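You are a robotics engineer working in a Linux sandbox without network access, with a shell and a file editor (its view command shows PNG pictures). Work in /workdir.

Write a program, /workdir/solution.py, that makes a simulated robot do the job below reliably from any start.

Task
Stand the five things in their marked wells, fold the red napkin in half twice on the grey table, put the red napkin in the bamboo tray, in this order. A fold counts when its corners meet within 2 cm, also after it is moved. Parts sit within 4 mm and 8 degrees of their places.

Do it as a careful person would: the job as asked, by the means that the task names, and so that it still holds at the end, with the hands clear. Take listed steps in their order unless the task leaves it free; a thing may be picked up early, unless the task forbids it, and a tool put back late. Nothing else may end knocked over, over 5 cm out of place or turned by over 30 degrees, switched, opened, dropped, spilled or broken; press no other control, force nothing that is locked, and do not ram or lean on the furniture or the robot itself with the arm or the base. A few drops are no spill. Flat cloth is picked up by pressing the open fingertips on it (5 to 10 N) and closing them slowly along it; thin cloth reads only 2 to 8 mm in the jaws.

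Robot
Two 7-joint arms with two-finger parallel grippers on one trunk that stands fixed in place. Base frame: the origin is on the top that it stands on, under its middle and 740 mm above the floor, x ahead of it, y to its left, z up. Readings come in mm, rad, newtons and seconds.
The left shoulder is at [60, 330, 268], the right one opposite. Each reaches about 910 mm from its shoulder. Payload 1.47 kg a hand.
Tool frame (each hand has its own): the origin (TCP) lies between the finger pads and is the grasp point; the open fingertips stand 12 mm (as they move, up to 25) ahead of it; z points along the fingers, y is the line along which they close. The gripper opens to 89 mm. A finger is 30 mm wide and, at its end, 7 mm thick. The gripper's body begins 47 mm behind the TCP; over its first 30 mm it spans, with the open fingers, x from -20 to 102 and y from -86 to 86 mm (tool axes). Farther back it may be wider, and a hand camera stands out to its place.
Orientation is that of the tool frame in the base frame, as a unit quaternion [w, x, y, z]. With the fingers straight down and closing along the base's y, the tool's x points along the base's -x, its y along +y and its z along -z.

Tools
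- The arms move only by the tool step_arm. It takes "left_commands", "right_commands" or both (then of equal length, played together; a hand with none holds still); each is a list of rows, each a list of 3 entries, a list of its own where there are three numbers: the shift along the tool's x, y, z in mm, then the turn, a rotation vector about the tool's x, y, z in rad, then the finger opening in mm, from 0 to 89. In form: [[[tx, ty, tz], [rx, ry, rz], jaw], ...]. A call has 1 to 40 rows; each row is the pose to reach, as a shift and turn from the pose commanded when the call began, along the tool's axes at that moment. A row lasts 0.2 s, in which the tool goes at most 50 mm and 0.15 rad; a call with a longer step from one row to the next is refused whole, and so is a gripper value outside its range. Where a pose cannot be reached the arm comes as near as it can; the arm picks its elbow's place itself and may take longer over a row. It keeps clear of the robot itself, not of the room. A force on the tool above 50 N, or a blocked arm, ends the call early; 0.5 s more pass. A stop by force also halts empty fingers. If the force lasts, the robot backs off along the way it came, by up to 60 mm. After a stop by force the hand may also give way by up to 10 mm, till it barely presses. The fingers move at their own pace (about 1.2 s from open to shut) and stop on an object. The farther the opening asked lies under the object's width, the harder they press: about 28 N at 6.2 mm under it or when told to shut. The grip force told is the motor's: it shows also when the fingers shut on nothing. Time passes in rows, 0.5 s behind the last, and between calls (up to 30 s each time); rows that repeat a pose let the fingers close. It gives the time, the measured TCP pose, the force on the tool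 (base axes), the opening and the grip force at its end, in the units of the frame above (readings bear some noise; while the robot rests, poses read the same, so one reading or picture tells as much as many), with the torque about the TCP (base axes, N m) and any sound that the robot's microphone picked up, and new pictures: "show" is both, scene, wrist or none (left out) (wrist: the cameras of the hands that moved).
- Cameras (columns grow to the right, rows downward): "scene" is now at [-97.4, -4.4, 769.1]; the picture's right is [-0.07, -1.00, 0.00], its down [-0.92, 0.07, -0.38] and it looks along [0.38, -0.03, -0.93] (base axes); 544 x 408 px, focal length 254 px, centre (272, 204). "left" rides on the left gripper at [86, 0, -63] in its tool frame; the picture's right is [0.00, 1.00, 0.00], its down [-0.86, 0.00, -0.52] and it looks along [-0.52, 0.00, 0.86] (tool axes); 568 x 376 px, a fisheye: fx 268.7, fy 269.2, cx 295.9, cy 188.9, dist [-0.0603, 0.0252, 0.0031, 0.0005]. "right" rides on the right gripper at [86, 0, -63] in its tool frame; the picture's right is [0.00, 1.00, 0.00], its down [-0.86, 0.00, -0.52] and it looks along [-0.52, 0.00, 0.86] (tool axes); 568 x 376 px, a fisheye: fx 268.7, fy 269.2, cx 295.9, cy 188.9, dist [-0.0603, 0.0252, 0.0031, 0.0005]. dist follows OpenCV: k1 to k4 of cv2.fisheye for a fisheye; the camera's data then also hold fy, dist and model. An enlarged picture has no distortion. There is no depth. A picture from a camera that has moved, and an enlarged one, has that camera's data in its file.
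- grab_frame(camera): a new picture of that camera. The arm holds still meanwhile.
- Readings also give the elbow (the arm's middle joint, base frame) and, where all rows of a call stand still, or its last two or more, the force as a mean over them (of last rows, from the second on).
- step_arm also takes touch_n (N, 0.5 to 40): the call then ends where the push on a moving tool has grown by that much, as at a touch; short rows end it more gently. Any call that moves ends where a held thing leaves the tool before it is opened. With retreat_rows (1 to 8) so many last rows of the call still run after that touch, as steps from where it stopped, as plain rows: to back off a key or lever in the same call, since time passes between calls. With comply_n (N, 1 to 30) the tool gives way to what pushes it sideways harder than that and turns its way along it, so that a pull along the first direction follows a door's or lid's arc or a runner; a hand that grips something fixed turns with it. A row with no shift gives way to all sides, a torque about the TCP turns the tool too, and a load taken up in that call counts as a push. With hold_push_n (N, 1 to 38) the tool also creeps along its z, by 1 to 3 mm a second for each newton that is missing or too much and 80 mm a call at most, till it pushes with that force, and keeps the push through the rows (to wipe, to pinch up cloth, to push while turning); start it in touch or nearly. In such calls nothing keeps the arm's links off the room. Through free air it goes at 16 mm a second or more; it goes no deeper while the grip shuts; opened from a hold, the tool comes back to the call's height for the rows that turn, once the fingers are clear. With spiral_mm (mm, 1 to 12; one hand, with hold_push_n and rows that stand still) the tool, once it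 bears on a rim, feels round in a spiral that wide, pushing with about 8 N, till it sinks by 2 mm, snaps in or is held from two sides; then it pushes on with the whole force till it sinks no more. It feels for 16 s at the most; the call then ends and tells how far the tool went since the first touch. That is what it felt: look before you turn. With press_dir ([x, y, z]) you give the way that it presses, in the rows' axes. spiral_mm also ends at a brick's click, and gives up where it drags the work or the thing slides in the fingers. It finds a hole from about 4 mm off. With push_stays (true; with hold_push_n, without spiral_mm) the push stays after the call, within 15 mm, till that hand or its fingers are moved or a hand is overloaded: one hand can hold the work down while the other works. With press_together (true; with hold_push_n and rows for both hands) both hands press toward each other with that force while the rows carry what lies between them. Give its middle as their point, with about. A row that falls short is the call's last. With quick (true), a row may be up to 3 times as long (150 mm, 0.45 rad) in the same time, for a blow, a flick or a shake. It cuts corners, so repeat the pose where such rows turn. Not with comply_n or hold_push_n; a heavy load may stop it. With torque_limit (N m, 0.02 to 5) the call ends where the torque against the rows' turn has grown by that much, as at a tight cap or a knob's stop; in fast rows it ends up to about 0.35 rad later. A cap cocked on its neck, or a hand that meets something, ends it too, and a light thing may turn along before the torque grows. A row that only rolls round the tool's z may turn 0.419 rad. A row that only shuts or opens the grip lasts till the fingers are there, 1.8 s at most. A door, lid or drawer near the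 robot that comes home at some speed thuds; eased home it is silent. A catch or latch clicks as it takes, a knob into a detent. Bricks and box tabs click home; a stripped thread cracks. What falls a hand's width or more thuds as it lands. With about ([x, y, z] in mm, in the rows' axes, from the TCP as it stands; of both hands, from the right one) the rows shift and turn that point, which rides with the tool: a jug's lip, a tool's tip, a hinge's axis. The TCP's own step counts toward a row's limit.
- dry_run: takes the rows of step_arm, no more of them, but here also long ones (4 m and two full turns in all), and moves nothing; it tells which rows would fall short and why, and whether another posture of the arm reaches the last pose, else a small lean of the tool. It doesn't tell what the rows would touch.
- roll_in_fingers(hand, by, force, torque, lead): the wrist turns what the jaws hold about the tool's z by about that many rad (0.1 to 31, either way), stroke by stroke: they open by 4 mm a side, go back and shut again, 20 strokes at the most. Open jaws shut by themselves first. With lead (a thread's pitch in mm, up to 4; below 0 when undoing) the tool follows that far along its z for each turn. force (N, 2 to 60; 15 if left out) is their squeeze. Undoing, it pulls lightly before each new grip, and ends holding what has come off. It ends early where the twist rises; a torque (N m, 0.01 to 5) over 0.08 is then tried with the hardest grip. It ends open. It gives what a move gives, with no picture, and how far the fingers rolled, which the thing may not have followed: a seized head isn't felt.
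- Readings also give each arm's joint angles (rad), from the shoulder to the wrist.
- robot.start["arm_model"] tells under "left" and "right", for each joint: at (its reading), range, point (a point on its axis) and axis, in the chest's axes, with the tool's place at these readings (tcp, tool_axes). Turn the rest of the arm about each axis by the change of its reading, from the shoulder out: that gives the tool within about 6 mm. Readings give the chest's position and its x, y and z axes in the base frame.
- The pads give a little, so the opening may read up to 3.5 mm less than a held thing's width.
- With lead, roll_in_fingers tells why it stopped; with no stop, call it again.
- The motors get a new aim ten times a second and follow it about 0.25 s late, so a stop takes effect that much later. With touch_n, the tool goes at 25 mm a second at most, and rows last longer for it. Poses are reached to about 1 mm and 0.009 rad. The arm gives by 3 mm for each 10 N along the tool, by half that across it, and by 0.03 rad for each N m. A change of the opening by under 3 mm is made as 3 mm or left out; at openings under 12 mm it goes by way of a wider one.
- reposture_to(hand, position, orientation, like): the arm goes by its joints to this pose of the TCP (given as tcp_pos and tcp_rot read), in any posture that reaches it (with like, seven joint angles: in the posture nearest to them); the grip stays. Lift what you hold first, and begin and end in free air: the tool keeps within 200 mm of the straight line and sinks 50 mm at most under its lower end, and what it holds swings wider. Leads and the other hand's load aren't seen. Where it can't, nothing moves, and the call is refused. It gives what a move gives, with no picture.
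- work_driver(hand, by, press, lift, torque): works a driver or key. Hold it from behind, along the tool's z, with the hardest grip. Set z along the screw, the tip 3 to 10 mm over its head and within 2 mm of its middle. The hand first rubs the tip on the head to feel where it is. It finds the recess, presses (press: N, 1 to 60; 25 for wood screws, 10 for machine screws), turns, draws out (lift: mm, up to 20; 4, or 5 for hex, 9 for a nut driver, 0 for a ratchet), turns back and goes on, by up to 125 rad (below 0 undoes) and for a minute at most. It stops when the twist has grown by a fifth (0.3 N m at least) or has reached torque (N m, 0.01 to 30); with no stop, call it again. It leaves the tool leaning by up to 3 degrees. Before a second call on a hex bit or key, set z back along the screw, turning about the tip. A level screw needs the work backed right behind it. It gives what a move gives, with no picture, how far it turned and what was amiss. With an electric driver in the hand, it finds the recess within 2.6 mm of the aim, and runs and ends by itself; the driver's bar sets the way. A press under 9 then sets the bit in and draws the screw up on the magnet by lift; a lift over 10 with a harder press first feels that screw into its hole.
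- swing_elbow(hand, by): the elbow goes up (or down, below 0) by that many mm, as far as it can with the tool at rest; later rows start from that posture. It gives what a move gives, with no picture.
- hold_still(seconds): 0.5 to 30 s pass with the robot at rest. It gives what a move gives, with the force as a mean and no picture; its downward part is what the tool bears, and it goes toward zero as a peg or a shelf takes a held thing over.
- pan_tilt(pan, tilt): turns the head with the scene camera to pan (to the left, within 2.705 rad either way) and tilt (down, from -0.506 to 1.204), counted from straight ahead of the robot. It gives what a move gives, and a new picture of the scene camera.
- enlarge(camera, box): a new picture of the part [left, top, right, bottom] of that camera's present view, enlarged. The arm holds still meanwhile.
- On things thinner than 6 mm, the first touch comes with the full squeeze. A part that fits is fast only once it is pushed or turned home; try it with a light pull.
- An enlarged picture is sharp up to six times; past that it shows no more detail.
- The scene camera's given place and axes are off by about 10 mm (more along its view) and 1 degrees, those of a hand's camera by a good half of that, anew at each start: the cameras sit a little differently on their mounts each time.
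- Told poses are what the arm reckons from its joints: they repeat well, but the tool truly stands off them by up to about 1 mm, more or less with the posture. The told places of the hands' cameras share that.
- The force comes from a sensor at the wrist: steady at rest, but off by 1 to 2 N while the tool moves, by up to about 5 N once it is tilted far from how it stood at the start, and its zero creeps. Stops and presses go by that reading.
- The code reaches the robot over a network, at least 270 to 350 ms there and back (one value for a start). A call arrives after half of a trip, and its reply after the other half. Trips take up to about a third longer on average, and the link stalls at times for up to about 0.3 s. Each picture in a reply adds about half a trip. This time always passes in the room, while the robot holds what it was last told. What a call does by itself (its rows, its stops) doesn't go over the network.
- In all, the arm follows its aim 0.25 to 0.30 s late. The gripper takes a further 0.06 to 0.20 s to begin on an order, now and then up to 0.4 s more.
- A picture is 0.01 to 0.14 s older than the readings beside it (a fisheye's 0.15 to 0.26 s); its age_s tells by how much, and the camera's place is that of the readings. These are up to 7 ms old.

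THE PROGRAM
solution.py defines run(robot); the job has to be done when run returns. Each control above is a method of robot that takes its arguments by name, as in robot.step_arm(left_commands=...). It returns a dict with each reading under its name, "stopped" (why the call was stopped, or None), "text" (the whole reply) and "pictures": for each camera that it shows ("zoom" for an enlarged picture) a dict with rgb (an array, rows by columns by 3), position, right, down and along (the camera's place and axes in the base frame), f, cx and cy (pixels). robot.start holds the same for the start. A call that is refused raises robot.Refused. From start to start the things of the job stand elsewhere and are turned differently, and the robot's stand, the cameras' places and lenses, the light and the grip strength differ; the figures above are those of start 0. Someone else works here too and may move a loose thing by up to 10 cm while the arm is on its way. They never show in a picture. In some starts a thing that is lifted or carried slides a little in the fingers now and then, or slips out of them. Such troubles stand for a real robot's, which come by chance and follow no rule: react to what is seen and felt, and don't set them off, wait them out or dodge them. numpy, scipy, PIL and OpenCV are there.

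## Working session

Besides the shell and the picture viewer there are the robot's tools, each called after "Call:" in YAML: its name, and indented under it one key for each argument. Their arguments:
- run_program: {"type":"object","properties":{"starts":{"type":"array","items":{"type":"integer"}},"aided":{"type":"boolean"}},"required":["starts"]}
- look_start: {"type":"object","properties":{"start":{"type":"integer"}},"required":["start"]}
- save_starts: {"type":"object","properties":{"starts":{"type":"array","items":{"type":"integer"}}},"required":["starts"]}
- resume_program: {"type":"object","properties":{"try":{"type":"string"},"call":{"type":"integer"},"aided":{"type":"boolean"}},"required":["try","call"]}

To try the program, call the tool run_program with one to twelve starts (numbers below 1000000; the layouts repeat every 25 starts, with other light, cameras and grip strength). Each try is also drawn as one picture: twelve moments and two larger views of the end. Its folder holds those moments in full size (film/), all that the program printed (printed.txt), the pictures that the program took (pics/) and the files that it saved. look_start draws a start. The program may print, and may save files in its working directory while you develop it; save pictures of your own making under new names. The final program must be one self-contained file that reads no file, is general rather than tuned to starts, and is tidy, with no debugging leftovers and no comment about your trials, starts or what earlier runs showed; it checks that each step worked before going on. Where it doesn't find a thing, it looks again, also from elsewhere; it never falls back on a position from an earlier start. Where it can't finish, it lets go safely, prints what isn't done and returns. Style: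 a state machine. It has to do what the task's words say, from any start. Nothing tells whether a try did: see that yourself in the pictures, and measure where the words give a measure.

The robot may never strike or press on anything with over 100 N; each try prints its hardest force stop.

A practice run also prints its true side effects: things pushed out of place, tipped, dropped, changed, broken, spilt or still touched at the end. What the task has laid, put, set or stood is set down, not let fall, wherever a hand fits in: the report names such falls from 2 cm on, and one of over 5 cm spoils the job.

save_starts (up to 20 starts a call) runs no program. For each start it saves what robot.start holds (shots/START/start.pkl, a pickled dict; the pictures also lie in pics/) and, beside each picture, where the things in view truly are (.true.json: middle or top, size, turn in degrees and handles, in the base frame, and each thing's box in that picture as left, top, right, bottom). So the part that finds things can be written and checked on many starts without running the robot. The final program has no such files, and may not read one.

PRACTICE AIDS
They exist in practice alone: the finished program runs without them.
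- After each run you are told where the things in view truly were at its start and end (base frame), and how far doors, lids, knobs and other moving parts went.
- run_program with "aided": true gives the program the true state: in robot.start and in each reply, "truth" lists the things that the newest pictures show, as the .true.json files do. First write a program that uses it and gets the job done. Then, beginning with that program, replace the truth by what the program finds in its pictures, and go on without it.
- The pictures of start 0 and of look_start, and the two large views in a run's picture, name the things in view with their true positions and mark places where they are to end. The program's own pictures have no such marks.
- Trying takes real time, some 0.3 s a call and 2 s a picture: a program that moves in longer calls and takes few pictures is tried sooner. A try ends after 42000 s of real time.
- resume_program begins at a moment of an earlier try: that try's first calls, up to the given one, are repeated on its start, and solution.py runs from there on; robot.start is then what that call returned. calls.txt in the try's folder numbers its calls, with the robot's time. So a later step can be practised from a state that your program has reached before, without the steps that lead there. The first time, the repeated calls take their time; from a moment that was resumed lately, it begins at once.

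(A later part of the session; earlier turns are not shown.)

```bash
cd /workdir; cat src/f_job.py
```

```text
# ---------------------------------------------------------------- the job

# Poses of the right hand from which its camera looks.
LOOKOUTS = (pose_of((323, -200), 315, PI, 0.3), pose_of((450, -80), 320, PI, 0.54),
            pose_of((323, 100), 315, PI, 0.3))
OVERVIEWS = (pose_of((510, -330), 250, 2.85, 0.92), pose_of((440, -540), 260, 2.05, 0.92),
             pose_of((450, -100), 260, -2.1, 0.92))
WELL_VIEWS = (((-50, -20), 130, -0.3, 0.0), ((-90, -60), 140, 1.7, 0.6), ((-10, -40), 170, 2.97, 0.54))

WELL_ORDER = (3, 4, 2, 1, 0)    # in which the fingers have room beside the filled wells
MOST_TROUBLES = 14
MOST_HANDLINGS = 8
MOST_SPREADS = 12


class Job:
    """The state machine: each state is a method that returns the next one."""

    def __init__(self, robot):
        self.rig = Rig(robot)
        self.troubles = 0
        self.handlings = 0              # of fallen things
        self.tray = None                # x, y, turn
        self.wells = {}                 # label: number of its well
        self.waiting = list(KINDS)      # the things that are not in their wells yet
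        self.places = {}                # kind: where it stands on the table
        self.in_doubt = False           # whether a thing may have fallen
        self.fallen = None              # kind, place, turn
        self.cloth = None               # places that the napkin covers meanwhile
        self.held = None                # the thing in the right hand
        self.grip = None                # the pose in which it was gripped
        self.upright = None             # its axis, in the tool frame
        self.front = None               # the x of the table's front edge
        self.areas = []                 # that the napkin covered before each spreading
        self.folds = 0
        self.slides = 0
        self.outline = None
        self.tips = []
        self.corners = None             # of the folded napkin
        self.stowed = False

    def run(self):
        state = self.locate_tray
        while state:
            try:
                state = state()
            except (Trouble, self.rig.robot.Refused) as trouble:
                print("Trouble:", trouble)
                self.troubles += 1
                state = self.recover if self.troubles <= MOST_TROUBLES + 2 else None
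        self.report()

    def report(self):
        undone = [f"the {kind.name} is not in its well" for kind in self.waiting]
        undone += ["the napkin is not folded twice"] * (self.folds < 2)
        undone += ["the napkin is not in the tray"] * (not self.stowed)
        print("Not done: " + "; ".join(undone) + "." if undone else "The job is done.")

    # ---- after trouble

    def recover(self):
        """Sets down what the hands hold, lifts them clear, and starts over from looking."""
        rig = self.rig
        if self.held and self.still_held():
            self.put_back()
        self.held, self.in_doubt = None, True
        if any(holds_cloth(rig, hand) for hand in HANDS):
            self.lay_down()
        for hand in HANDS:
            if rig.gap(hand) < 80:
                rig.set_jaws([hand], min(89.0, max(30.0, rig.gap(hand) + 14)))
        rig.play(rig.lines({hand: [hovering(rig.pose(hand))] for hand in HANDS}, 25))
        return self.locate_tray if self.troubles < MOST_TROUBLES else None

    def still_held(self):
        return abs(self.rig.gap("right") - 2 * self.held.radius + 1) < 4.5

    def put_back(self):
        """Stands the held thing where it was taken from."""
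        rig, pose = self.rig, self.rig.pose("right")
        way = carry_poses(self.held, self.grip, self.well_of(self.held), pose[3])
        lifted = raised(pose, max(0.0, way[0][2] - pose[2]))
        by_the_middle = [way[1]] if pose[1] > way[1][1] else []
        rig.move({"right": [lifted, *by_the_middle, way[0], raised(self.grip, 30)]}, 30)
        rig.feel({"right": [raised(self.grip, -8)]}, 3, 3)

    def lay_down(self):
        """Lowers cloth that still hangs in the fingers onto the free part of the table."""
        rig = self.rig
        stage = stage_of(rig, [hand for hand in HANDS if holds_cloth(rig, hand)])
        for hand in set(HANDS) - set(stage):
            rig.play(rig.lines({hand: [raised(rig.pose(hand), 60)]}))
            rig.park_left() if hand == "left" else rig.travel(hand, ASIDE)
        shift = (STRIP_X, self.free_limit() - 170) - middle_of(stage)
        high = {hand: eased_pose(hand, pose[:2], max(pose[2], 330), pose[3]) for hand, pose in stage.items()}
        over, low = [{hand: eased_pose(hand, pose[:2] + shift + (0, on), z, pose[3]) for hand, pose in stage.items()}
                     for on, z in ((-60, 330), (90, 80))]
        rig.play(rig.lines(goals_of(high, over, low), 35))
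        rig.feel(goals_of(lifted(stage_of(rig, stage), -62)), 5, 5)

    # ---- the tray

    def sight_tray(self):
        """Finds the tray roughly; a closer measure of it is kept unless it has moved."""
        self.rig.park_left()
        for pose in (*LOOKOUTS[::-1], *OVERVIEWS):
            self.rig.travel("right", pose, 89)
            tray = find_tray(self.rig.look("right"))
            if tray is not None:
                if self.tray is None or length((tray - self.tray) * (1, 1, 150)) > 14:
                    self.tray = tray
                return
        raise Trouble("the tray does not show")

    def locate_tray(self):
        self.sight_tray()
        return self.measure_wells if self.waiting else self.feel_table_edge

    def measure_wells(self):
        """Sees the empty wells from three sides, which also tells how the hand's camera sits."""
        rig, sightings, fix = self.rig, [], self.rig.fix["right"]
        empty = [self.wells[kind.label] for kind in self.waiting] if self.wells else list(range(5))
        for offset, z, heading, pitch in WELL_VIEWS:
            pose = pose_of(on_tray(self.tray, offset), z, heading + self.tray[2], pitch)
            rig.travel("right", hovering(pose) if len(empty) < 5 else pose, 89)
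            wells, reach = on_tray(self.tray, WELLS), 14 if sightings or self.wells else 35
            around = corners_of(wells.min(0) - reach - 25, wells.max(0) + reach + 25)
            view = rig.look("right", at_height(around, WELL_TOP))
            found = find_wells(view, self.tray, empty, reach)
            if len(found) >= (1 if self.wells else 3):
                sightings.append((view, list(found), view.project(at_height(list(found.values()), WELL_TOP))))
                self.tray, rig.fix["right"], miss = calibrate(sightings, self.tray, fix, bool(self.wells))
                if miss > 3:
                    rig.fix["right"] = fix
                    raise Trouble("the wells do not lie in their row")
        if len(sightings) < (1 if self.wells else 3):
            raise Trouble("the wells do not show")
        self.wells = self.wells or read_labels(view, self.tray)
        self.waiting.sort(key=lambda kind: WELL_ORDER.index(self.wells[kind.label]))
        return self.survey_things

    def well_of(self, kind):
        return on_tray(self.tray, WELLS[self.wells[kind.label]])

    # ---- the five things

    def survey_things(self):
        """Finds the things that are still to be placed. In doubt it looks farther, and for fallen ones too."""
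        views, plan = [], Plan((40, -560), (540, self.tray[1] + 125 if self.in_doubt else 60), 2.0)
        free = np.all([length(plan.places - post) > radius for post, radius in (
            ((0, 0), 120), *[(arm.foot, 75) for arm in self.rig.arms.values()],
            *[(self.well_of(kind), 38) for kind in KINDS if kind not in self.waiting])], axis=0)
        for pose in OVERVIEWS + LOOKOUTS * self.in_doubt:
            self.rig.travel("right", pose, 89)
            views.append(self.rig.look("right"))
        self.places = find_things(views, self.waiting, plan, free)
        missing = [kind for kind in self.waiting if kind not in self.places]
        if not self.in_doubt:
            self.in_doubt = bool(missing)
            return self.survey_things if missing else self.pick
        lying = {kind: find_fallen(views, kind, plan, free, np.radians(np.arange(0, 180, 12)))
                 for kind in missing or self.waiting[:1]}
        kind = max(lying, key=lambda kind: lying[kind][0])
        if lying[kind][0] > LEAST_LYING_SCORE + 0.04 * (not missing):
            self.places.pop(kind, None)
            self.fallen, self.cloth = (kind, *lying[kind][1:]), CLOTH_PLAN.places[red_patches(views[-2], 10.0) > 0]
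            return self.stand_up
        if not self.places:
            raise Trouble(f"the {kind.name} does not show")
        return self.pick

    def floor_at(self, place):
        if beyond_tray(self.tray, place) > 0:
            return 0.0
        return TRAY_FLOOR if turned(place - self.tray[:2], -self.tray[2])[0] > TRAY_OPEN[0, 0] else WELL_TOP

    def obstacles(self):
        """The things that stand on the table or in their wells, as (kind, place, floor)."""
        return ([(kind, place, 0.0) for kind, place in self.places.items()]
                + [(kind, self.well_of(kind), TRAY_FLOOR) for kind in KINDS if kind not in self.waiting])

    def has_room(self, kind, pose):
        """Whether the right hand can come down to the pose, open for the kind."""
        arm = self.rig.arms["right"]
        return (clearance(pose, kind.opening, self.obstacles()) > 4 and arm.foot_room(pose, kind.opening) > FOOT_ROOM
                and all(arm.posture(stop) is not None for stop in (pose, hovering(pose))))

    def free_spots(self, kind):
        """Places on the bare table, each with a heading for the hand, the roomiest first."""
        rated = []
        for spot in Plan((280, -380), (441, -219), 40.0).places.reshape(-1, 2):
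            room = min([length(self.cloth - spot).min(initial=200) - 30]
                       + [length(place - spot) - other.radius - 40 for other, place, _ in self.obstacles()])
            for heading in np.arange(12) * PI / 6:
                hand = clearance(stood_up(kind, spot, heading), 89, self.obstacles())
                rated.append((min(room, hand, 45) - 0.05 * length(spot - (360, -300)), spot, heading))
        return [(spot, heading) for _, spot, heading in sorted(rated, key=lambda entry: -entry[0])]

    def grip_for_fallen(self):
        """Looks at the fallen thing's ends. Returns a grip, and whether that is the one to stand it up by."""
        rig, (kind, place, turn) = self.rig, self.fallen
        floor, ways = self.floor_at(place), []
        for pitch, heading in product((FALLEN_PITCH, 0.1, 0.5), (turn, turn + PI)):
            grip = fallen_grip(kind, place, floor, heading, pitch)
            if not self.has_room(kind, grip) or ways and pitch != FALLEN_PITCH:
                continue
            rig.travel("right", hovering(grip), kind.opening)
            rig.move({"right": [raised(grip, 85)]})
            view = rig.look("right")
            rig.move({"right": [hovering(grip)]})
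            score, seen, heading = find_fallen([view], kind, Plan(place - 70, place + 71, 2.0), 1.0,
                                               heading + np.radians(np.arange(-20, 21, 5)), floor)
            if score < LEAST_LYING_SCORE or length(seen - place) > 15:
                raise Trouble(f"the fallen {kind.name} is not where it was seen")
            marks = end_marks(view, kind, seen, floor, heading) if pitch == FALLEN_PITCH else 0.0
            ways.append((marks, fallen_grip(kind, seen, floor, heading, pitch)))
        if not ways:
            raise Trouble(f"there is no way to grip the fallen {kind.name}")
        marks, grip = max(ways, key=lambda way: way[0])
        return grip, len(ways) == 2 or marks > LEAST_MARKS

    def way_to_free_spot(self, kind, grip, standing):
        """Poses that take a fallen thing to where it stands, or lies with both its ends in reach."""
        rig = self.rig
        for spot, heading in self.free_spots(kind):
            heading = grip[3] + wrap(heading - grip[3])
            goal = stood_up(kind, spot, heading) if standing else fallen_grip(kind, spot, 0.0, heading, grip[4])
            later = [] if standing else [fallen_grip(kind, spot, 0.0, heading + turn) for turn in (0, PI)]
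            way = [hovering(grip), hovering(goal), raised(goal, 16)]
            if all(self.has_room(kind, pose) for pose in (goal, *later)) and rig.can_follow("right", way):
                return way
        raise Trouble(f"there is no room for the fallen {kind.name}")

    def stand_up(self):
        """Stands the fallen thing on a free spot; if its top is out of reach, first lays it there."""
        rig, kind = self.rig, self.fallen[0]
        grip, standing = self.grip_for_fallen()
        rig.travel("right", hovering(grip), kind.opening)
        if not rig.can_follow("right", [grip]):
            rig.repose("right", rig.arms["right"].posture(hovering(grip)))
        way = self.way_to_free_spot(kind, grip, standing)
        rig.move({"right": [raised(grip, 30)]}, 25)
        rig.feel({"right": [grip]}, 4, 4)
        rig.set_jaws(["right"], 2 * kind.radius - 8)
        self.held, self.grip = kind, rig.pose("right")
        if not self.still_held():
            raise Trouble(f"the {kind.name} is not in the fingers")
        rig.move({"right": way}, 30)
        rig.feel({"right": [raised(way[-1], -32)]}, 3, 3)
        rig.set_jaws(["right"], kind.opening)
        self.held, back = None, approach_pose(rig.pose("right"))
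        rig.move({"right": [back, hovering(back)]}, 25)
        self.handlings += 1
        return self.survey_things if self.handlings < MOST_HANDLINGS else None

    def approach(self):
        """Brings the open hand near a thing that it can grip. Returns its kind, hold and heading."""
        rig, placing = self.rig, PLACING_HEADING + self.tray[2]
        for kind, place in self.places.items():
            others = [entry for entry in self.obstacles() if entry[0] is not kind]
            ways = ways_to_grip(rig.arms["right"], kind, place, others, self.well_of(kind), placing)
            for hold, heading in islice(ways, 12):
                grip = grip_pose(hold, place, self.floor_at(place), heading)
                try:
                    rig.travel("right", approach_pose(grip), kind.opening)
                except Trouble:
                    continue
                carry = carry_poses(hold, grip, self.well_of(kind), placing)
                if rig.reaches({"right": [raised(grip, 40), grip, *carry[:2]]}):
                    return kind, hold, heading
        raise Trouble("there is no way to grip a thing")

    def pick(self):
        rig = self.rig
        kind, hold, heading = self.approach()
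        floor = self.floor_at(self.places[kind])
        place = trace_top(rig.look("right"), kind, self.places[kind], floor, 10.0)
        if place is None:
            raise Trouble(f"the {kind.name} is not where it was seen")
        self.grip = grip_pose(hold, place, floor, heading)
        rig.move({"right": [raised(self.grip, 60), self.grip]}, 22)
        rig.set_jaws(["right"], 2 * kind.radius - 8)
        self.held, self.upright = hold, rig.measured("right")[1].T @ UP
        if not self.still_held():
            raise Trouble(f"the {kind.name} is not in the fingers")
        return self.carry

    def carry(self):
        way = carry_poses(self.held, self.grip, self.well_of(self.held), PLACING_HEADING + self.tray[2])
        self.rig.move({"right": way}, 35)
        if not self.still_held():
            raise Trouble(f"the {self.held.name} has left the fingers")
        return self.place

    def aim_at_well(self):
        """The pose that has the held thing's foot over its well, from one picture of both."""
        rig, kind = self.rig, self.held
        number, pose = self.wells[kind.label], rig.pose("right")
        top = pose[:2] + kind.reach * unit(pose[3])
        view = rig.look("right", np.vstack([
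            at_height(top + ring(8) * (kind.top + 10), CARRY_HEIGHT + kind.height),
            at_height(self.well_of(kind) + ring(8) * (kind.top + 20), WELL_TOP)]))
        well = find_wells(view, self.tray, [number], 6).get(number)
        top = trace_top(view, kind, top, CARRY_HEIGHT, 6.0, np.ones(view.rgb.shape[:2], np.float32))
        if well is None or top is None:
            raise Trouble(f"the {kind.name} and its well do not both show")
        self.tray[:2] += well - self.well_of(kind)
        foot = top - kind.height * (rig.measured("right")[1] @ self.upright)[:2]
        return shifted(pose, well - foot)

    def place(self):
        """Lowers the thing by touch; where it meets the rim, it is tried a little to each side."""
        rig, kind, above = self.rig, self.held, self.aim_at_well()
        low = raised(above, WELL_TOP + 8 - CARRY_HEIGHT)
        seat = raised(above, TRAY_FLOOR - CARRY_HEIGHT)
        rig.move({"right": [above, raised(low, 10)]}, 25)
        for offset in ((0, 0), *(2.0 * ring(6))):
            rig.move({"right": [shifted(low, offset)]}, 5)
            rig.feel({"right": [raised(shifted(seat, offset), -4)]}, 2.5, 3)
            if not self.still_held():
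                raise Trouble(f"the {kind.name} has left the fingers")
            if rig.measured("right")[0][2] - seat[2] < 8:
                rig.set_jaws(["right"], 2 * kind.radius + 12)
                rig.move({"right": [shifted(above, offset)]}, 25)
                return self.check_seat
            rig.move({"right": [shifted(low, offset)]}, 10)
        raise Trouble(f"the {kind.name} does not go into its well")

    def check_seat(self):
        """Looks for the thing's top over its well, from farther back if it does not show."""
        rig, kind, self.held = self.rig, self.held, None
        pose = rig.pose("right")
        for back, up in ((0, 0), (40, 20), (20, 70)):
            rig.travel("right", raised(shifted(pose, -back * unit(pose[3])), up), 89 if back else None)
            top = trace_top(rig.look("right"), kind, self.well_of(kind), TRAY_FLOOR, 5.0)
            if top is not None and length(top - self.well_of(kind)) < 5:
                self.waiting, self.in_doubt = [other for other in self.waiting if other.name != kind.name], False
                return self.survey_things if self.waiting else self.feel_table_edge
        raise Trouble(f"the {kind.name} does not show in its well")

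    # ---- the napkin

    def free_limit(self):
        """The y up to which the table is free for the napkin."""
        return min(100.0, on_tray(self.tray, corners_of(-TRAY_SIZE / 2, TRAY_SIZE / 2))[:, 1].min() - 35)

    def feel_table_edge(self):
        """Finds the table's front edge with the side of the shut fingers."""
        rig, y = self.rig, self.free_limit() - 300
        for x in () if self.front else (540, 590, 640):
            below = tip_pose((x, y), -10, 0.0)
            rig.travel("right", hovering(below), 0)
            rig.move({"right": [raised(below, 45)]})
            if not rig.feel({"right": [below]}, 5, 3) and rig.feel({"right": [shifted(below, (-110, 0))]}, 4, 2):
                self.front = rig.measured("right")[0][0] - 15
            rig.move({"right": [shifted(raised(rig.pose("right"), 6), (6, 0)), hovering(rig.pose("right"))]})
            if self.front:
                break
        if not self.front:
            raise Trouble("the table's front edge is not to be felt")
        return self.survey_napkin

    def safe_ways(self, plans):
        """The ways to carry out the plans that keep the hands off the tray and what stands in it."""
        seated = np.c_[at_height(on_tray(self.tray, WELLS), 52), WELL_RADII + 10]
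        rim = evenly(on_tray(self.tray, corners_of(*TRAY_OPEN)), 5.0)
        return roomiest(self.rig, [plan for plan in plans if all(
            pose[0] + 12 + 16 * abs(np.sin(pose[3])) < self.front and length(rim - pose[:2]).min() > 34
            for pose in plan.pinches.values())], seated)

    def napkin_outlines(self, poses, count, z=1.0):
        """The napkin's outline from that many of the poses."""
        self.rig.park_left()
        outlines = []
        for pose in (*poses, *OVERVIEWS):
            self.rig.travel("right", pose, 89)
            outline = napkin_outline(self.rig.look("right"), z)
            outlines += [] if outline is None else [outline]
            if len(outlines) == count:
                return outlines
        raise Trouble("the napkin does not show")

    def survey_napkin(self):
        """Checks the folds that were made; without any, checks whether the napkin lies open."""
        if self.folds:
            self.outline, = self.napkin_outlines(LOOKOUTS[1:], 1, 2.0 * self.folds)
            self.corners = folded_corners(self.outline, self.folds)
            if self.corners is not None:
                if length(front_side(self.corners) - self.jutting_side()).max() > 4.5 + self.slides:
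                    return self.slide_out
                self.slides = 0
                return self.fold_again if self.folds == 1 else self.stow
            self.folds = 0
        first, self.outline, last = self.napkin_outlines(LOOKOUTS, 3)
        self.tips = tips_of(self.outline, (first, last))
        return self.fold_once if lies_open(self.outline) else self.spread

    def reach_for(self, plans):
        """Brings the hands over the pinches of the first plan that the robot can carry out."""
        for plan in islice(plans, 10):
            if take_up_position(self.rig, plan.stages(), PINCH_OPENING):
                self.check_unmoved(next(reversed(plan.pinches)))
                return plan
        return None

    def check_unmoved(self, hand):
        if has_moved(self.rig.look(hand), self.outline, 25 if self.folds or lies_open(self.outline) else 55):
            raise Trouble("the napkin is not where it was seen")

    def ways_to_spread(self):
        """By a smooth side, over the table's edge if it can be; or else by what seems an edge; where
        that has not helped for a while, with one hand."""
        outline, table = self.outline, (self.front, self.free_limit())
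        plans = [(stray + 7 * (plan.course.way != PI), plan) for stray, *pair in smooth_sides(outline, self.tips)
                 for plan in side_spreadings(*pair, *table)]
        for _, plan in sorted(plans, key=lambda entry: entry[0]):
            yield from self.safe_ways([plan])[:2]
        if len(self.areas) % 4 or max(self.areas[-2:]) > 0.55 * SIDE ** 2:
            for pair, inset in product(likely_edges(outline, self.tips)[:6], (95, 75, 55)):
                yield from self.safe_ways(rough_spreadings(outline, *pair, inset, *table))[:1]
        for tip in sorted(self.tips, key=lambda tip: -tip.trust):
            yield from self.safe_ways(draggings(corner_pinch(tip, 1), table[1]))[:1]
        yield from self.safe_ways(draggings(over_cloth(outline.mean(0), PI / 2), table[1]))

    def spread(self):
        """Hangs the napkin from an edge, pulls it taut and lays it out on the table."""
        rig = self.rig
        self.areas.append(area_of(self.outline))
        if len(self.areas) > MOST_SPREADS:
            return None
        plan = self.reach_for(self.ways_to_spread())
        if plan is None:
            raise Trouble("there is no way to take hold of the napkin")
        take_hold(rig, plan)
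        carry_cloth(rig, plan.lifting(), 45)
        rig.feel(goals_of(plan.laying(plan.widest)[0]), 4, 2.5)
        taut = length(span_of(below(stage_of(rig, plan.pinches))))
        carry_cloth(rig, plan.laying(taut - 5), 35)
        smooth_out(rig, plan.pinches)
        lift_off(rig, plan.pinches)
        return self.survey_napkin

    def fold_once(self):
        """Lifts the napkin by its middle line and lays it down doubled, along x."""
        rig, y = self.rig, self.free_limit() - 205
        plan = self.reach_for(way for ends in middle_lines(self.outline, self.tips)
                              for way in self.safe_ways(halvings(ends, y))[:2])
        if plan is None:
            return self.spread
        take_hold(rig, plan)
        carry_cloth(rig, plan.lifting(), 25)
        carry_cloth(rig, plan.laying(plan.widest), 25)
        rig.set_jaws(HANDS, 26)
        lift_off(rig, HANDS, (0, -26))
        self.folds = 1
        return self.survey_napkin

    def jutting_side(self):
        """Where the folded napkin's front side has to lie to be taken by its faces."""
        side = front_side(self.corners)
        middle, half = np.clip(side[:, 1].mean(), -70, self.free_limit() - 90), length(side[1] - side[0]) / 2
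        return np.array([[self.front + OVERHANG, middle - half], [self.front + OVERHANG, middle + half]])

    def slide_out(self):
        """Presses on the folded napkin and slides it until its end juts over the table's front edge."""
        rig = self.rig
        self.slides += 1
        start, end = pressing_stage(front_side(self.corners)), pressing_stage(self.jutting_side())
        if not take_up_position(rig, [lifted(start, 125), start, end], 30):
            self.folds = 0
            raise Trouble("there is no way to slide the napkin")
        self.check_unmoved("right")
        rig.move(goals_of(lifted(start, 25), start), 35)
        work_on_cloth(rig, start, end, (30, 30), 4)
        lift_off(rig, HANDS)
        return self.survey_napkin

    def take_jutting_end(self):
        """Returns where the fingertips hold the napkin's front end, and how far the cloth reaches into them."""
        ends = side_places(front_side(self.corners))
        stages = [leaning_stage(moved(ends, 16), z, EDGE_LEAN, EDGE_OPENING) for z in (130, -25)]
        if not take_up_position(self.rig, stages, EDGE_OPENING):
            raise Trouble("the hands cannot reach under the napkin")
        self.check_unmoved("right")
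        return scoop_up(self.rig, ends, self.front)

    def fold_again(self):
        """Turns the jutting end over, so that its loose corners come onto those of the other end.

        What the fingers have drawn in while they shut shows in how far the other end has followed.
        """
        rig, back = self.rig, -front_side(-self.corners)[::-1]
        head, tail = [edges_at(self.outline, side[1]) for side in (front_side(self.corners), back)]
        start, _ = self.take_jutting_end()
        places = side_places(back)
        end = moved(places, *(tail - places["left"] + (head - start["left"]) * (1, -1) + (5, 0)))
        carry_cloth(rig, turning_over(start, moved(end, 16))[:3], 25)
        outline = napkin_outline(rig.look("right"), 2.0)
        drawn = np.zeros(2) if outline is None else edges_at(outline, tail + (8, 0)) - tail
        end = moved(end, 2 * drawn[0], drawn[1])
        carry_cloth(rig, turning_over(start, end)[3:], 25)
        let_go(rig, end, 16, -0.2)
        self.folds = 2
        return self.survey_napkin

    def stow(self):
        """Takes the folded napkin by its fold and lays it in the tray."""
        rig = self.rig
        self.sight_tray()
        start, bite = self.take_jutting_end()
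        end = side_places(on_tray(self.tray, np.array([[114 - bite, -103], [114 - bite, 63]])))
        carry_cloth(rig, stowing(start, end), 28)
        let_go(rig, end, TRAY_FLOOR + 15, 0.4)
        return self.check_tray

    def check_tray(self):
        outline, = self.napkin_outlines(LOOKOUTS[::-1], 1, TRAY_FLOOR + 4)
        self.stowed = beyond_tray(self.tray, outline).max() < 5 and folded_corners(outline, 2) is not None
        return None if self.stowed else self.survey_napkin


def run(robot):
    Job(robot).run()
```

```bash
cd /workdir; cat src/b_vision.py src/c_things.py
```

```text
# ---------------------------------------------------------------- cameras

CAMERA_PLACE = np.array([86.0, 0.0, -63.0])
CAMERA_AXES = np.array([[0, 1, 0], [-0.8555, 0, -0.5178], [-0.5178, 0, 0.8555]])
STRAIGHT_DOWN = 0.544   # the pitch at which a hand's camera looks straight down


class View:
    """A picture and its camera. fix is the camera's true shift and turn on its mount."""

    def __init__(self, picture, fix, hand=None):
        self.picture, self.hand = picture, hand
        self.rgb = np.asarray(picture["rgb"], np.float32)
        self.focal = np.array([picture["f"], picture.get("fy", picture["f"])], float)
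        self.centre = np.array([picture["cx"], picture["cy"]], float) - 0.5
        self.dist = picture["dist"] if picture.get("model") == "fisheye" else None
        self.mount(fix)

    def mount(self, fix):
        told = np.array([self.picture[name] for name in ("right", "down", "along")], float)
        self.place = np.array(self.picture["position"], float) + fix[:3] @ told
        self.axes = matrix_of(fix[3:]).T @ told

    def project(self, points):
        local = (points - self.place) @ self.axes.T
        flat = local[..., :2] / np.maximum(local[..., 2:], 1.0)
        if self.dist is not None:
            radius = np.maximum(length(flat), 1e-9)
            slant = np.arctan(radius)
            bent = slant * np.polyval([*self.dist[::-1], 1.0], slant ** 2)
            flat = flat * (bent / radius)[..., None]
        return flat * self.focal + self.centre

    def sample(self, image, points, outside=0):
        """The image's values where a two-dimensional array of points is seen."""
        return cv2.remap(image, self.project(points).astype(np.float32), None, cv2.INTER_LINEAR,
                         borderValue=(outside,) * 4)

    def open_part(self):
        """1 where the picture shows the room, 0 where it shows the hand or lies off the lens."""
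        mask = np.ones(self.rgb.shape[:2], np.float32)
        if self.dist is not None:
            rows, columns = np.indices(mask.shape)
            mask[np.hypot(columns - self.centre[0], rows - self.centre[1]) > 1.04 * self.focal[0]] = 0
        if self.hand is not None:
            place, axes, opening = self.hand
            half, tip = opening / 2, finger_length(max(opening, 0.0)) + 2
            boxes = [((-17, 17), (side * (half - 2), side * (half + wide)), ends)
                     for side in (-1, 1) for wide, ends in ((14, (-25, tip)), (38, (-60, tip - 44)))]
            for box in boxes + [((-20, 24), (-90, 90), (-70, -45))]:
                corners = np.stack(np.meshgrid(*[np.linspace(*ends, 3) for ends in box]), -1)
                pixels = self.project(corners.reshape(-1, 3) @ axes.T + place)
                cv2.fillConvexPoly(mask, cv2.convexHull(np.clip(pixels, -9e3, 9e3).astype(np.int32)), 0)
        return mask


class Plan:
    """A square grid of places in a level plane; rows run along x and columns along y."""

    def __init__(self, low, high, cell):
        self.low, self.cell = np.array(low, float), cell
        lines = [np.arange(a, b, cell) for a, b in zip(low, high)]
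        self.places = np.stack(np.meshgrid(*lines, indexing="ij"), -1)

    def draw(self, view, image, z, outside=0):
        return view.sample(image, at_height(self.places, z), outside)

    def place_of(self, pixels):
        """Places of (column, row) pairs."""
        return self.low + np.asarray(pixels, float)[..., ::-1] * self.cell

    def pixel_of(self, places):
        return ((np.asarray(places, float) - self.low) / self.cell)[..., ::-1]


def blurred(image, sigma):
    return cv2.GaussianBlur(image, (0, 0), sigma)


def trace_circle(view, image, middle, z, radius, reach, rising=False, mask=None):
    """Follows a level circle's edge, looking reach to either side of where it is expected.

    Returns its middle, its radius and the share of its round that was seen as an edge.
    rising asks for an image that grows brighter outward.
    """
    ways, middle = ring(72), np.array(middle, float)
    mask = view.open_part() if mask is None else mask
    share = 0.0
    for span in (reach, max(reach / 2.5, 1.2), 1.2):
        offsets = np.linspace(-span, span, 41)
        points = at_height(middle + ways[:, None] * (radius + offsets)[:, None], z)
        slope = np.gradient(view.sample(image, points).reshape(72, 41, -1), offsets, axis=1)
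        slope = slope.mean(-1) if rising else length(slope)
        slope[:, [0, -1]] = 0
        best = slope.argmax(1)
        usable = (view.sample(mask, points).min(1) > 0.99) & (slope.max(1) > 1.5) & (best > 1) & (best < 39)
        if usable.sum() < 12:
            return middle, radius, 0.0
        design, edges = np.c_[ways, np.ones(72)][usable], offsets[best][usable]
        weights, change = np.ones(len(edges)), np.zeros(3)
        for scale in (span, span / 2, span / 4, 0.35, 0.35):
            change = np.linalg.solve((design.T * weights) @ design + np.diag([0.05, 0.05, 2.0]),
                                     (design.T * weights) @ edges)
            weights = 1 / (1 + ((edges - design @ change) / scale) ** 2) ** 2
        middle, radius = middle + change[:2], radius + change[2]
        share = np.sum(np.abs(edges - design @ change) < 0.6) / 72
    return middle, radius, share


# ---------------------------------------------------------------- tray

TRAY_SIZE = np.array([300.0, 258.0])
TRAY_RIM = 20.0
TRAY_FLOOR = 5.0
TRAY_OPEN = np.array([[-64.0, -123.0], [144.0, 123.0]])    # the open part, from the tray's middle
WELL_TOP = 21.5
WELLS = np.array([[-112.0, y] for y in (-100.0, -54.0, -6.0, 39.0, 90.0)])
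WELL_RADII = np.array([16.0, 16.0, 18.0, 13.0, 28.0])


def on_tray(tray, points):
    """Base-frame places of points given in the frame of a tray at (x, y, turn)."""
    return tray[:2] + turned(points, tray[2])


def beyond_tray(tray, places):
    """How far places lie outside the tray; below zero they lie within it."""
    return (np.abs(turned(places - tray[:2], -tray[2])) - TRAY_SIZE / 2).max(-1)


def corners_of(low, high):
    return np.array([low, [high[0], low[1]], high, [low[0], high[1]]], float)


def find_tray(view):
    """The tray's rough (x, y, turn): a yellow rectangle of its size with no yellow round it."""
    plan = Plan((-20, -400), (680, 660), 5.0)
    red, green, blue = np.moveaxis(plan.draw(view, blurred(view.rgb, 1.0), TRAY_RIM) + 8, -1, 0)
    tint = np.log(np.sqrt(red * green) / blue)
    table = np.abs(plan.places - (250, 0)).max(-1) < 220
    grey = np.median(tint[table & (red / green < 1.25 * np.percentile((red / green)[table], 10))])
    yellow = ((tint - grey > 0.22) & (green > 0.62 * red) & (green > 45)).astype(np.float32)
    offsets = Plan((-225, -225), (226, 226), 5.0).places
    best = (0.0, None)
    for turn in np.radians(np.arange(-24, 25, 3)):
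        beyond = beyond_tray(np.array([0, 0, turn]), offsets)
        inner, outer = beyond < 0, (beyond > 0) & (beyond < 30)
        pattern = (inner / inner.sum() - 0.8 * outer / outer.sum()).astype(np.float32)
        score = cv2.filter2D(yellow, -1, pattern, borderType=cv2.BORDER_CONSTANT)
        if score.max() > best[0]:
            best = score.max(), np.r_[plan.places.reshape(-1, 2)[score.argmax()], turn]
    return best[1] if best[0] > 0.5 else None


def find_wells(view, tray, wanted, reach):
    """Middles of the wanted wells, by number, that are seen within reach of where they were."""
    light = blurred(view.rgb[..., :2].mean(-1), 0.8)
    mask = view.open_part()
    middles = on_tray(tray, WELLS)
    margin = reach + 45
    plan = Plan(middles.min(0) - margin, middles.max(0) + margin, 1.0)
    flat = blurred(np.log(plan.draw(view, light, WELL_TOP) + 10), 1.5)
    clear = cv2.erode(plan.draw(view, mask, WELL_TOP), np.ones((9, 9)))
    slopes = np.array(np.gradient(flat)) * clear
    slopes *= 0.03 / np.maximum(np.hypot(*slopes), 0.03)
    offsets = Plan((-32, -32), (33, 33), 1.0).places
    rims = {}
    for i in wanted:
        band = np.exp(-0.5 * (length(offsets) - WELL_RADII[i]) ** 2)
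        outward = offsets / np.maximum(length(offsets), 1)[..., None] * (band / band.sum())[..., None]
        rims[i] = sum(cv2.filter2D(slopes[k].astype(np.float32), -1, outward[..., k]) for k in (0, 1))
    shifts = Plan((-reach, -reach), (reach + 1, reach + 1), 1.0).places
    broad = {i: cv2.dilate(rim, np.ones((7, 7))) + rim for i, rim in rims.items()}
    best = (-np.inf, middles)
    for turn in np.radians(np.arange(-6, 7, 2)):
        row = middles[2] + turned(middles - middles[2], turn)
        score = sum(cv2.remap(broad[i], plan.pixel_of(row[i] + shifts).astype(np.float32), None, 1)
                    for i in wanted) - 0.01 * abs(turn)
        if score.max() > best[0]:
            best = score.max(), row + shifts.reshape(-1, 2)[score.argmax()]
    found = {}
    for i in wanted:
        near = np.where(length(plan.places - best[1][i]) < 7, rims[i], -1)
        guess = plan.places.reshape(-1, 2)[near.argmax()]
        middle, radius, share = trace_circle(view, light, guess, WELL_TOP, WELL_RADII[i], 3.0, True, mask)
        if share > 0.5 and abs(radius / WELL_RADII[i] - 1) < 0.12:
            found[i] = middle
    return found


def word_slimness(view, tray, well):
    """Length over height of the word that is printed beside a well."""
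    cells = Plan((-84, WELLS[well, 1] - 23), (-66, WELLS[well, 1] + 23), 0.4).places
    light = view.sample(view.rgb.mean(-1), at_height(on_tray(tray, cells), WELL_TOP))
    paper = cv2.morphologyEx(blurred(light, 1.0), cv2.MORPH_CLOSE, np.ones((11, 11)))
    ink = 1 - blurred(light, 1.0) / np.maximum(paper, 1)
    across, along = cells[ink > 0.45 * np.percentile(ink, 98)].T
    return np.ptp(np.percentile(along, [3, 97])) / max(np.ptp(np.percentile(across, [8, 92])), 1.0)


def read_labels(view, tray):
    """The well for each label. Three go by their size; PEPPER is a slimmer word than SALT."""
    salt, pepper = sorted((0, 1), key=lambda well: word_slimness(view, tray, well))
    return {"SALT": salt, "PEPPER": pepper, "OIL": 2, "PICKS": 3, "WATER": 4}


def calibrate(sightings, tray, fix, known):
    """Fits the tray's place, and the camera's mount unless it is known, to the wells as seen.

    sightings lists (view, well numbers, pixels). Returns the tray, the camera's fix and
    the largest miss in mm.
    """
    def misses(values):
        found = []
        for view, numbers, pixels in sightings:
            view.mount(values[3:])
            wells = at_height(on_tray(values[:3], WELLS[numbers]), WELL_TOP)
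            found.append((view.project(wells) - pixels) * (view.place[2] - WELL_TOP) / view.focal)
        return np.concatenate(found).ravel()

    guess = np.r_[tray, fix]
    spread = np.r_[100, 100, 0.1, np.array([5, 5, 8, 0.01, 0.01, 0.01]) * (0.02 if known else 1)]
    fit = least_squares(lambda values: np.r_[misses(values) / 0.5, (values - guess) / spread],
                        guess, x_scale=spread)
    return fit.x[:3], fit.x[3:], np.abs(misses(fit.x)).max()


# ---------------------------------------------------------------- the five things

@dataclass(frozen=True)
class Kind:
    """A thing's shape, its look and where it is gripped."""
    name: str
    label: str      # of its well
    radius: float   # where it is gripped
    height: float
    top: float      # radius of its top
    shade: tuple    # its side against the table: log brightness, log red/green, log blue/green
    grip: float     # height of the TCP on it
    reach: float    # how far the TCP stands short of its axis

    @property
    def opening(self):
        return 2 * self.radius + 20


KINDS = (Kind("toothpick case", "PICKS", 12, 72, 12.3, (-0.75, -0.18, 0.16), 66, 13),
         Kind("water cup", "WATER", 28.5, 72, 29.2, (-0.5, 0.0, 0.0), 74, 11),
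         Kind("oil cruet", "OIL", 17, 76, 12.4, (-0.75, -0.13, -0.38), 54, 13),
         Kind("pepper shaker", "PEPPER", 15, 63, 14.2, (-1.05, 0.0, 0.0), 58, 14),
         Kind("salt shaker", "SALT", 15, 63, 14.2, (-0.1, 0.04, -0.07), 58, 14))
GRIP_PITCH = 0.8
PLACING_HEADING = 2.07  # from the tray's x axis; leaves the fingers room among the wells
CARRY_HEIGHT = 95.0     # of a carried thing's foot
LEAST_SCORE = 0.15


def shades_of(view):
    """Log brightness, log red/green and log blue/green of each pixel, against the table's grey."""
    red, green, blue = np.moveaxis(np.log(blurred(view.rgb, 0.7) + 5), -1, 0)
    shades = np.stack([(red + green + blue) / 3, red - green, blue - green], -1)
    table = Plan((120, -420), (480, 80), 8.0)
    samples = table.draw(view, shades, 0)[table.draw(view, view.open_part(), 0) > 0.99]
    unred = samples[:, 1] < np.percentile(samples[:, 1], 10) + 0.25
    return shades - np.median(samples[unred], axis=0)


def edge_ways(image, seen):
    """The cosine and the sine of twice each cell's slope angle, fading where there is no edge."""
    along_x, along_y = np.gradient(blurred(image, 0.7), axis=(0, 1))
    xx, yy, xy = [(a * b).sum(-1) for a, b in ((along_x,) * 2, (along_y,) * 2, (along_x, along_y))]
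    weight = seen / (xx + yy + 0.05 ** 2)
    return (xx - yy) * weight, 2 * xy * weight


def bell(offsets, sigma):
    return np.exp(-0.5 * (offsets / sigma) ** 2)


def mean_under(image, weights):
    return cv2.filter2D(image, -1, weights / np.abs(weights).sum())


def ring_evidence(image, seen, radius):
    """For each cell of a plan, how fully edges run round it at that many cells."""
    offsets = Plan((-int(radius) - 3,) * 2, (int(radius) + 4,) * 2, 1.0).places
    band = bell(length(offsets) - radius, 0.7)
    twice = unit(2 * np.arctan2(offsets[..., 1], offsets[..., 0]))
    return sum(cv2.filter2D(edges, -1, band * part) for edges, part in zip(edge_ways(image, seen), twice)) / band.sum()


def standing_scores(views, kinds, plan, floor=0.0):
    """How well each kind's top edge and side shade fit at each place of the plan."""
    scores = {kind: np.full(plan.places.shape[:2], 0.3 * np.log(0.1)) for kind in kinds}
    counts = {kind: np.full(plan.places.shape[:2], 0.3) for kind in kinds}
    for view in views:
        shades, mask = shades_of(view), view.open_part()
        sides = [plan.draw(view, shades, floor + z) for z in (22, 30, 38)]
        for kind in kinds:
            top = floor + kind.height
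            seen = cv2.erode(plan.draw(view, mask, top), np.ones((5, 5)))
            edge = ring_evidence(plan.draw(view, shades, top), seen, kind.top / plan.cell)
            match = np.mean([1 / (1 + (((side - kind.shade) / (0.4, 0.13, 0.15)) ** 2).sum(-1))
                             for side in sides], axis=0)
            fit = blurred(edge * (0.2 + 0.8 * match), 0.6)
            scores[kind] += seen * np.log(np.maximum(fit, 0.02))
            counts[kind] += seen
    return {kind: np.exp(scores[kind] / counts[kind]) for kind in kinds}


def find_things(views, kinds, plan, free):
    """Places of those of the kinds that stand on the plan's free cells, no two in one spot."""
    choices = []
    for kind, score in standing_scores(views, kinds, plan).items():
        score *= free
        peaks = [(LEAST_SCORE, kind, None)]
        while len(peaks) < 4 and score.max() > LEAST_SCORE:
            place = plan.places.reshape(-1, 2)[score.argmax()]
            peaks.append((score.max(), kind, place))
            score[length(plan.places - place) < 22] = 0
        choices.append(peaks)

    def worth(choice):
        standing = [(kind, place) for _, kind, place in choice if place is not None]
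        apart = all(length(p - q) > a.radius + b.radius - 4 for (a, p), (b, q) in combinations(standing, 2))
        return apart * sum(score for score, _, _ in choice)

    return {kind: place for _, kind, place in max(product(*choices), key=worth) if place is not None}


def trace_top(view, kind, place, floor, reach, mask=None):
    """The middle of a thing's top, if its round edge shows within reach of the place."""
    shades, z = blurred(np.log(view.rgb + 10), 0.6), floor + kind.height
    mask = view.open_part() if mask is None else mask
    plan = Plan(place - reach - kind.top - 6, place + reach + kind.top + 6, 1.0)
    evidence = ring_evidence(2 * plan.draw(view, shades, z), plan.draw(view, mask, z), kind.top)
    guess = plan.places.reshape(-1, 2)[np.argmax(evidence * (length(plan.places - place) < reach))]
    middle, radius, share = trace_circle(view, 60 * shades, guess, z, kind.top, 3.0, mask=mask)
    return middle if share > 0.55 and abs(radius / kind.top - 1) < 0.17 else None


def grip_pose(kind, place, floor, heading):
    """The hand's pose that grips a thing whose foot is at that place and height."""
    return pose_of(place - kind.reach * unit(heading), floor + kind.grip, heading, GRIP_PITCH)


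def clearance(pose, opening, others):
    """The least room between the hand and the other things, given as (kind, place, floor)."""
    points = hand_points(opening) @ axes_of(pose).T + pose[:3]
    room = [np.hypot(np.maximum(length(points[:, :2] - place) - kind.radius, 0),
                     np.maximum(points[:, 2] - floor - kind.height, 0)).min()
            for kind, place, floor in others]
    return min(room, default=np.inf)


def approach_pose(grip):
    """From here the hand's camera sees the thing that it is about to grip."""
    return raised(shifted(grip, -25 * unit(grip[3])), 68)


def carry_poses(kind, grip, well, heading):
    """From the grip up, round the robot's trunk, to where the well shows beyond the thing."""
    behind = well - (2.3 * kind.top + 30) * unit(heading)
    return [raised(grip, CARRY_HEIGHT), grip_pose(kind, (max(grip[0], 310), -50), CARRY_HEIGHT, heading),
            grip_pose(kind, behind, CARRY_HEIGHT, heading)]


def ways_to_grip(arm, kind, place, others, well, placing_heading):
    """Grips by which the thing can be taken to its well, the best first, as (hold, heading)."""
    rated = []
    for slant, shy in product(np.radians(np.arange(-176, 177, 8)), (0, 4)):
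        hold, heading = replace(kind, reach=kind.reach + shy), angle_of(place - arm.foot) + slant
        grip = grip_pose(hold, place, 0.0, heading)
        room = clearance(grip, kind.opening, others)
        if room > 3 and arm.foot_room(grip, kind.opening) > FOOT_ROOM:
            rated.append((min(room, 20) - 3 * abs(slant - 1.6) - 3 * shy, hold, heading, grip))
    for _, hold, heading, grip in sorted(rated, key=lambda way: -way[0]):
        stops = [approach_pose(grip), grip, *carry_poses(hold, grip, well, placing_heading)]
        joints = arm.posture(stops[0])
        poses = [pose for a, b in zip(stops, stops[1:]) for pose in steps_between(a, b, 60, 0.3)]
        if joints is not None and arm.follow(joints, poses) is not None:
            yield hold, heading


# ---- a thing that has fallen over

FALLEN_PITCH = -0.35    # of the grip on it; a quarter turn upward from there stands it on its far end
LEAST_LYING_SCORE = 0.14
LEAST_MARKS = 0.12      # the contrast on a thing's top


def find_fallen(views, kind, plan, free, turns, floor=0.0):
    """The score, place and turn at which the long edges, ends and shade of a lying thing fit best."""
    size = 2 * int(kind.height / 4 + 8)
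    offsets = Plan((-size,) * 2, (size + 1,) * 2, plan.cell).places
    scores, counts = np.full((len(turns), *plan.places.shape[:2]), 0.3 * np.log(0.05)), 0.3
    for view in views:
        shades = shades_of(view)
        flank, back = [plan.draw(view, shades, floor + share * kind.radius) for share in (1.0, 1.85)]
        seen = cv2.erode(plan.draw(view, view.open_part(), floor + kind.radius), np.ones((5, 5)))
        edges = np.array([edge_ways(flank, seen), edge_ways(back, seen)])
        match = 1 / (1 + (((flank - kind.shade) / (0.6, 0.13, 0.15)) ** 2).sum(-1))
        for score, turn in zip(scores, turns):
            along, across = np.moveaxis(turned(offsets, -turn), -1, 0)
            on_flank, on_back = np.tensordot(edges, unit(2 * turn), (1, 0))
            within, wide = np.abs(along) < 0.45 * kind.height, np.abs(across) < 0.7 * kind.radius
            one, other = [np.maximum(mean_under(-on_flank, within * bell(across - side * kind.radius, 2.5)), 0)
                          for side in (-1.05, 1.05)]
            ends = np.maximum(mean_under(on_back, wide * bell(np.abs(along) - kind.height / 2, 2.5)), 0)
            fit = np.sqrt(one * other) * (0.3 + 2 * ends) * (0.2 + 0.8 * mean_under(match, 1.0 * within * wide))
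            score += seen * np.log(np.maximum(fit, 0.02))
        counts += seen
    scores = np.exp(scores / counts) * free
    turn, row, column = np.unravel_index(scores.argmax(), scores.shape)
    return scores.max(), plan.places[row, column], turns[turn]


def end_marks(view, kind, place, floor, heading):
    """The contrast on the end of a lying thing that points toward heading. Its foot is plain."""
    spots = Plan((-kind.radius - 12,) * 2, (kind.radius + 12.5,) * 2, 1.0).places
    face = view.sample(np.log(view.rgb + 10), at_height(
        place + kind.height / 2 * unit(heading) + spots[..., :1] * unit(heading + PI / 2),
        floor + kind.radius + spots[..., 1:]))
    rim = np.maximum(*[ring_evidence(2 * face, 1.0, radius) for radius in (kind.top, kind.radius)])
    middle = spots.reshape(-1, 2)[np.argmax(rim * (length(spots) < 8))]
    return face.mean(-1)[length(spots - middle) < 0.65 * kind.top].std()


def fallen_grip(kind, place, floor, heading, pitch=FALLEN_PITCH):
    """The hand's pose that grips a lying thing near the end that points toward heading."""
    return pose_of(place + (kind.grip - 5 - kind.height / 2 - 15 * (pitch - FALLEN_PITCH)) * unit(heading),
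                   floor + max(30.0, kind.radius + 10), heading, pitch)


def stood_up(kind, place, heading):
    """The pose in which that grip has the thing standing at the place."""
    short = max(30.0 - kind.radius, 10.0)
    return pose_of(place - short * unit(heading), kind.grip - 5, heading, FALLEN_PITCH + PI / 2)
```

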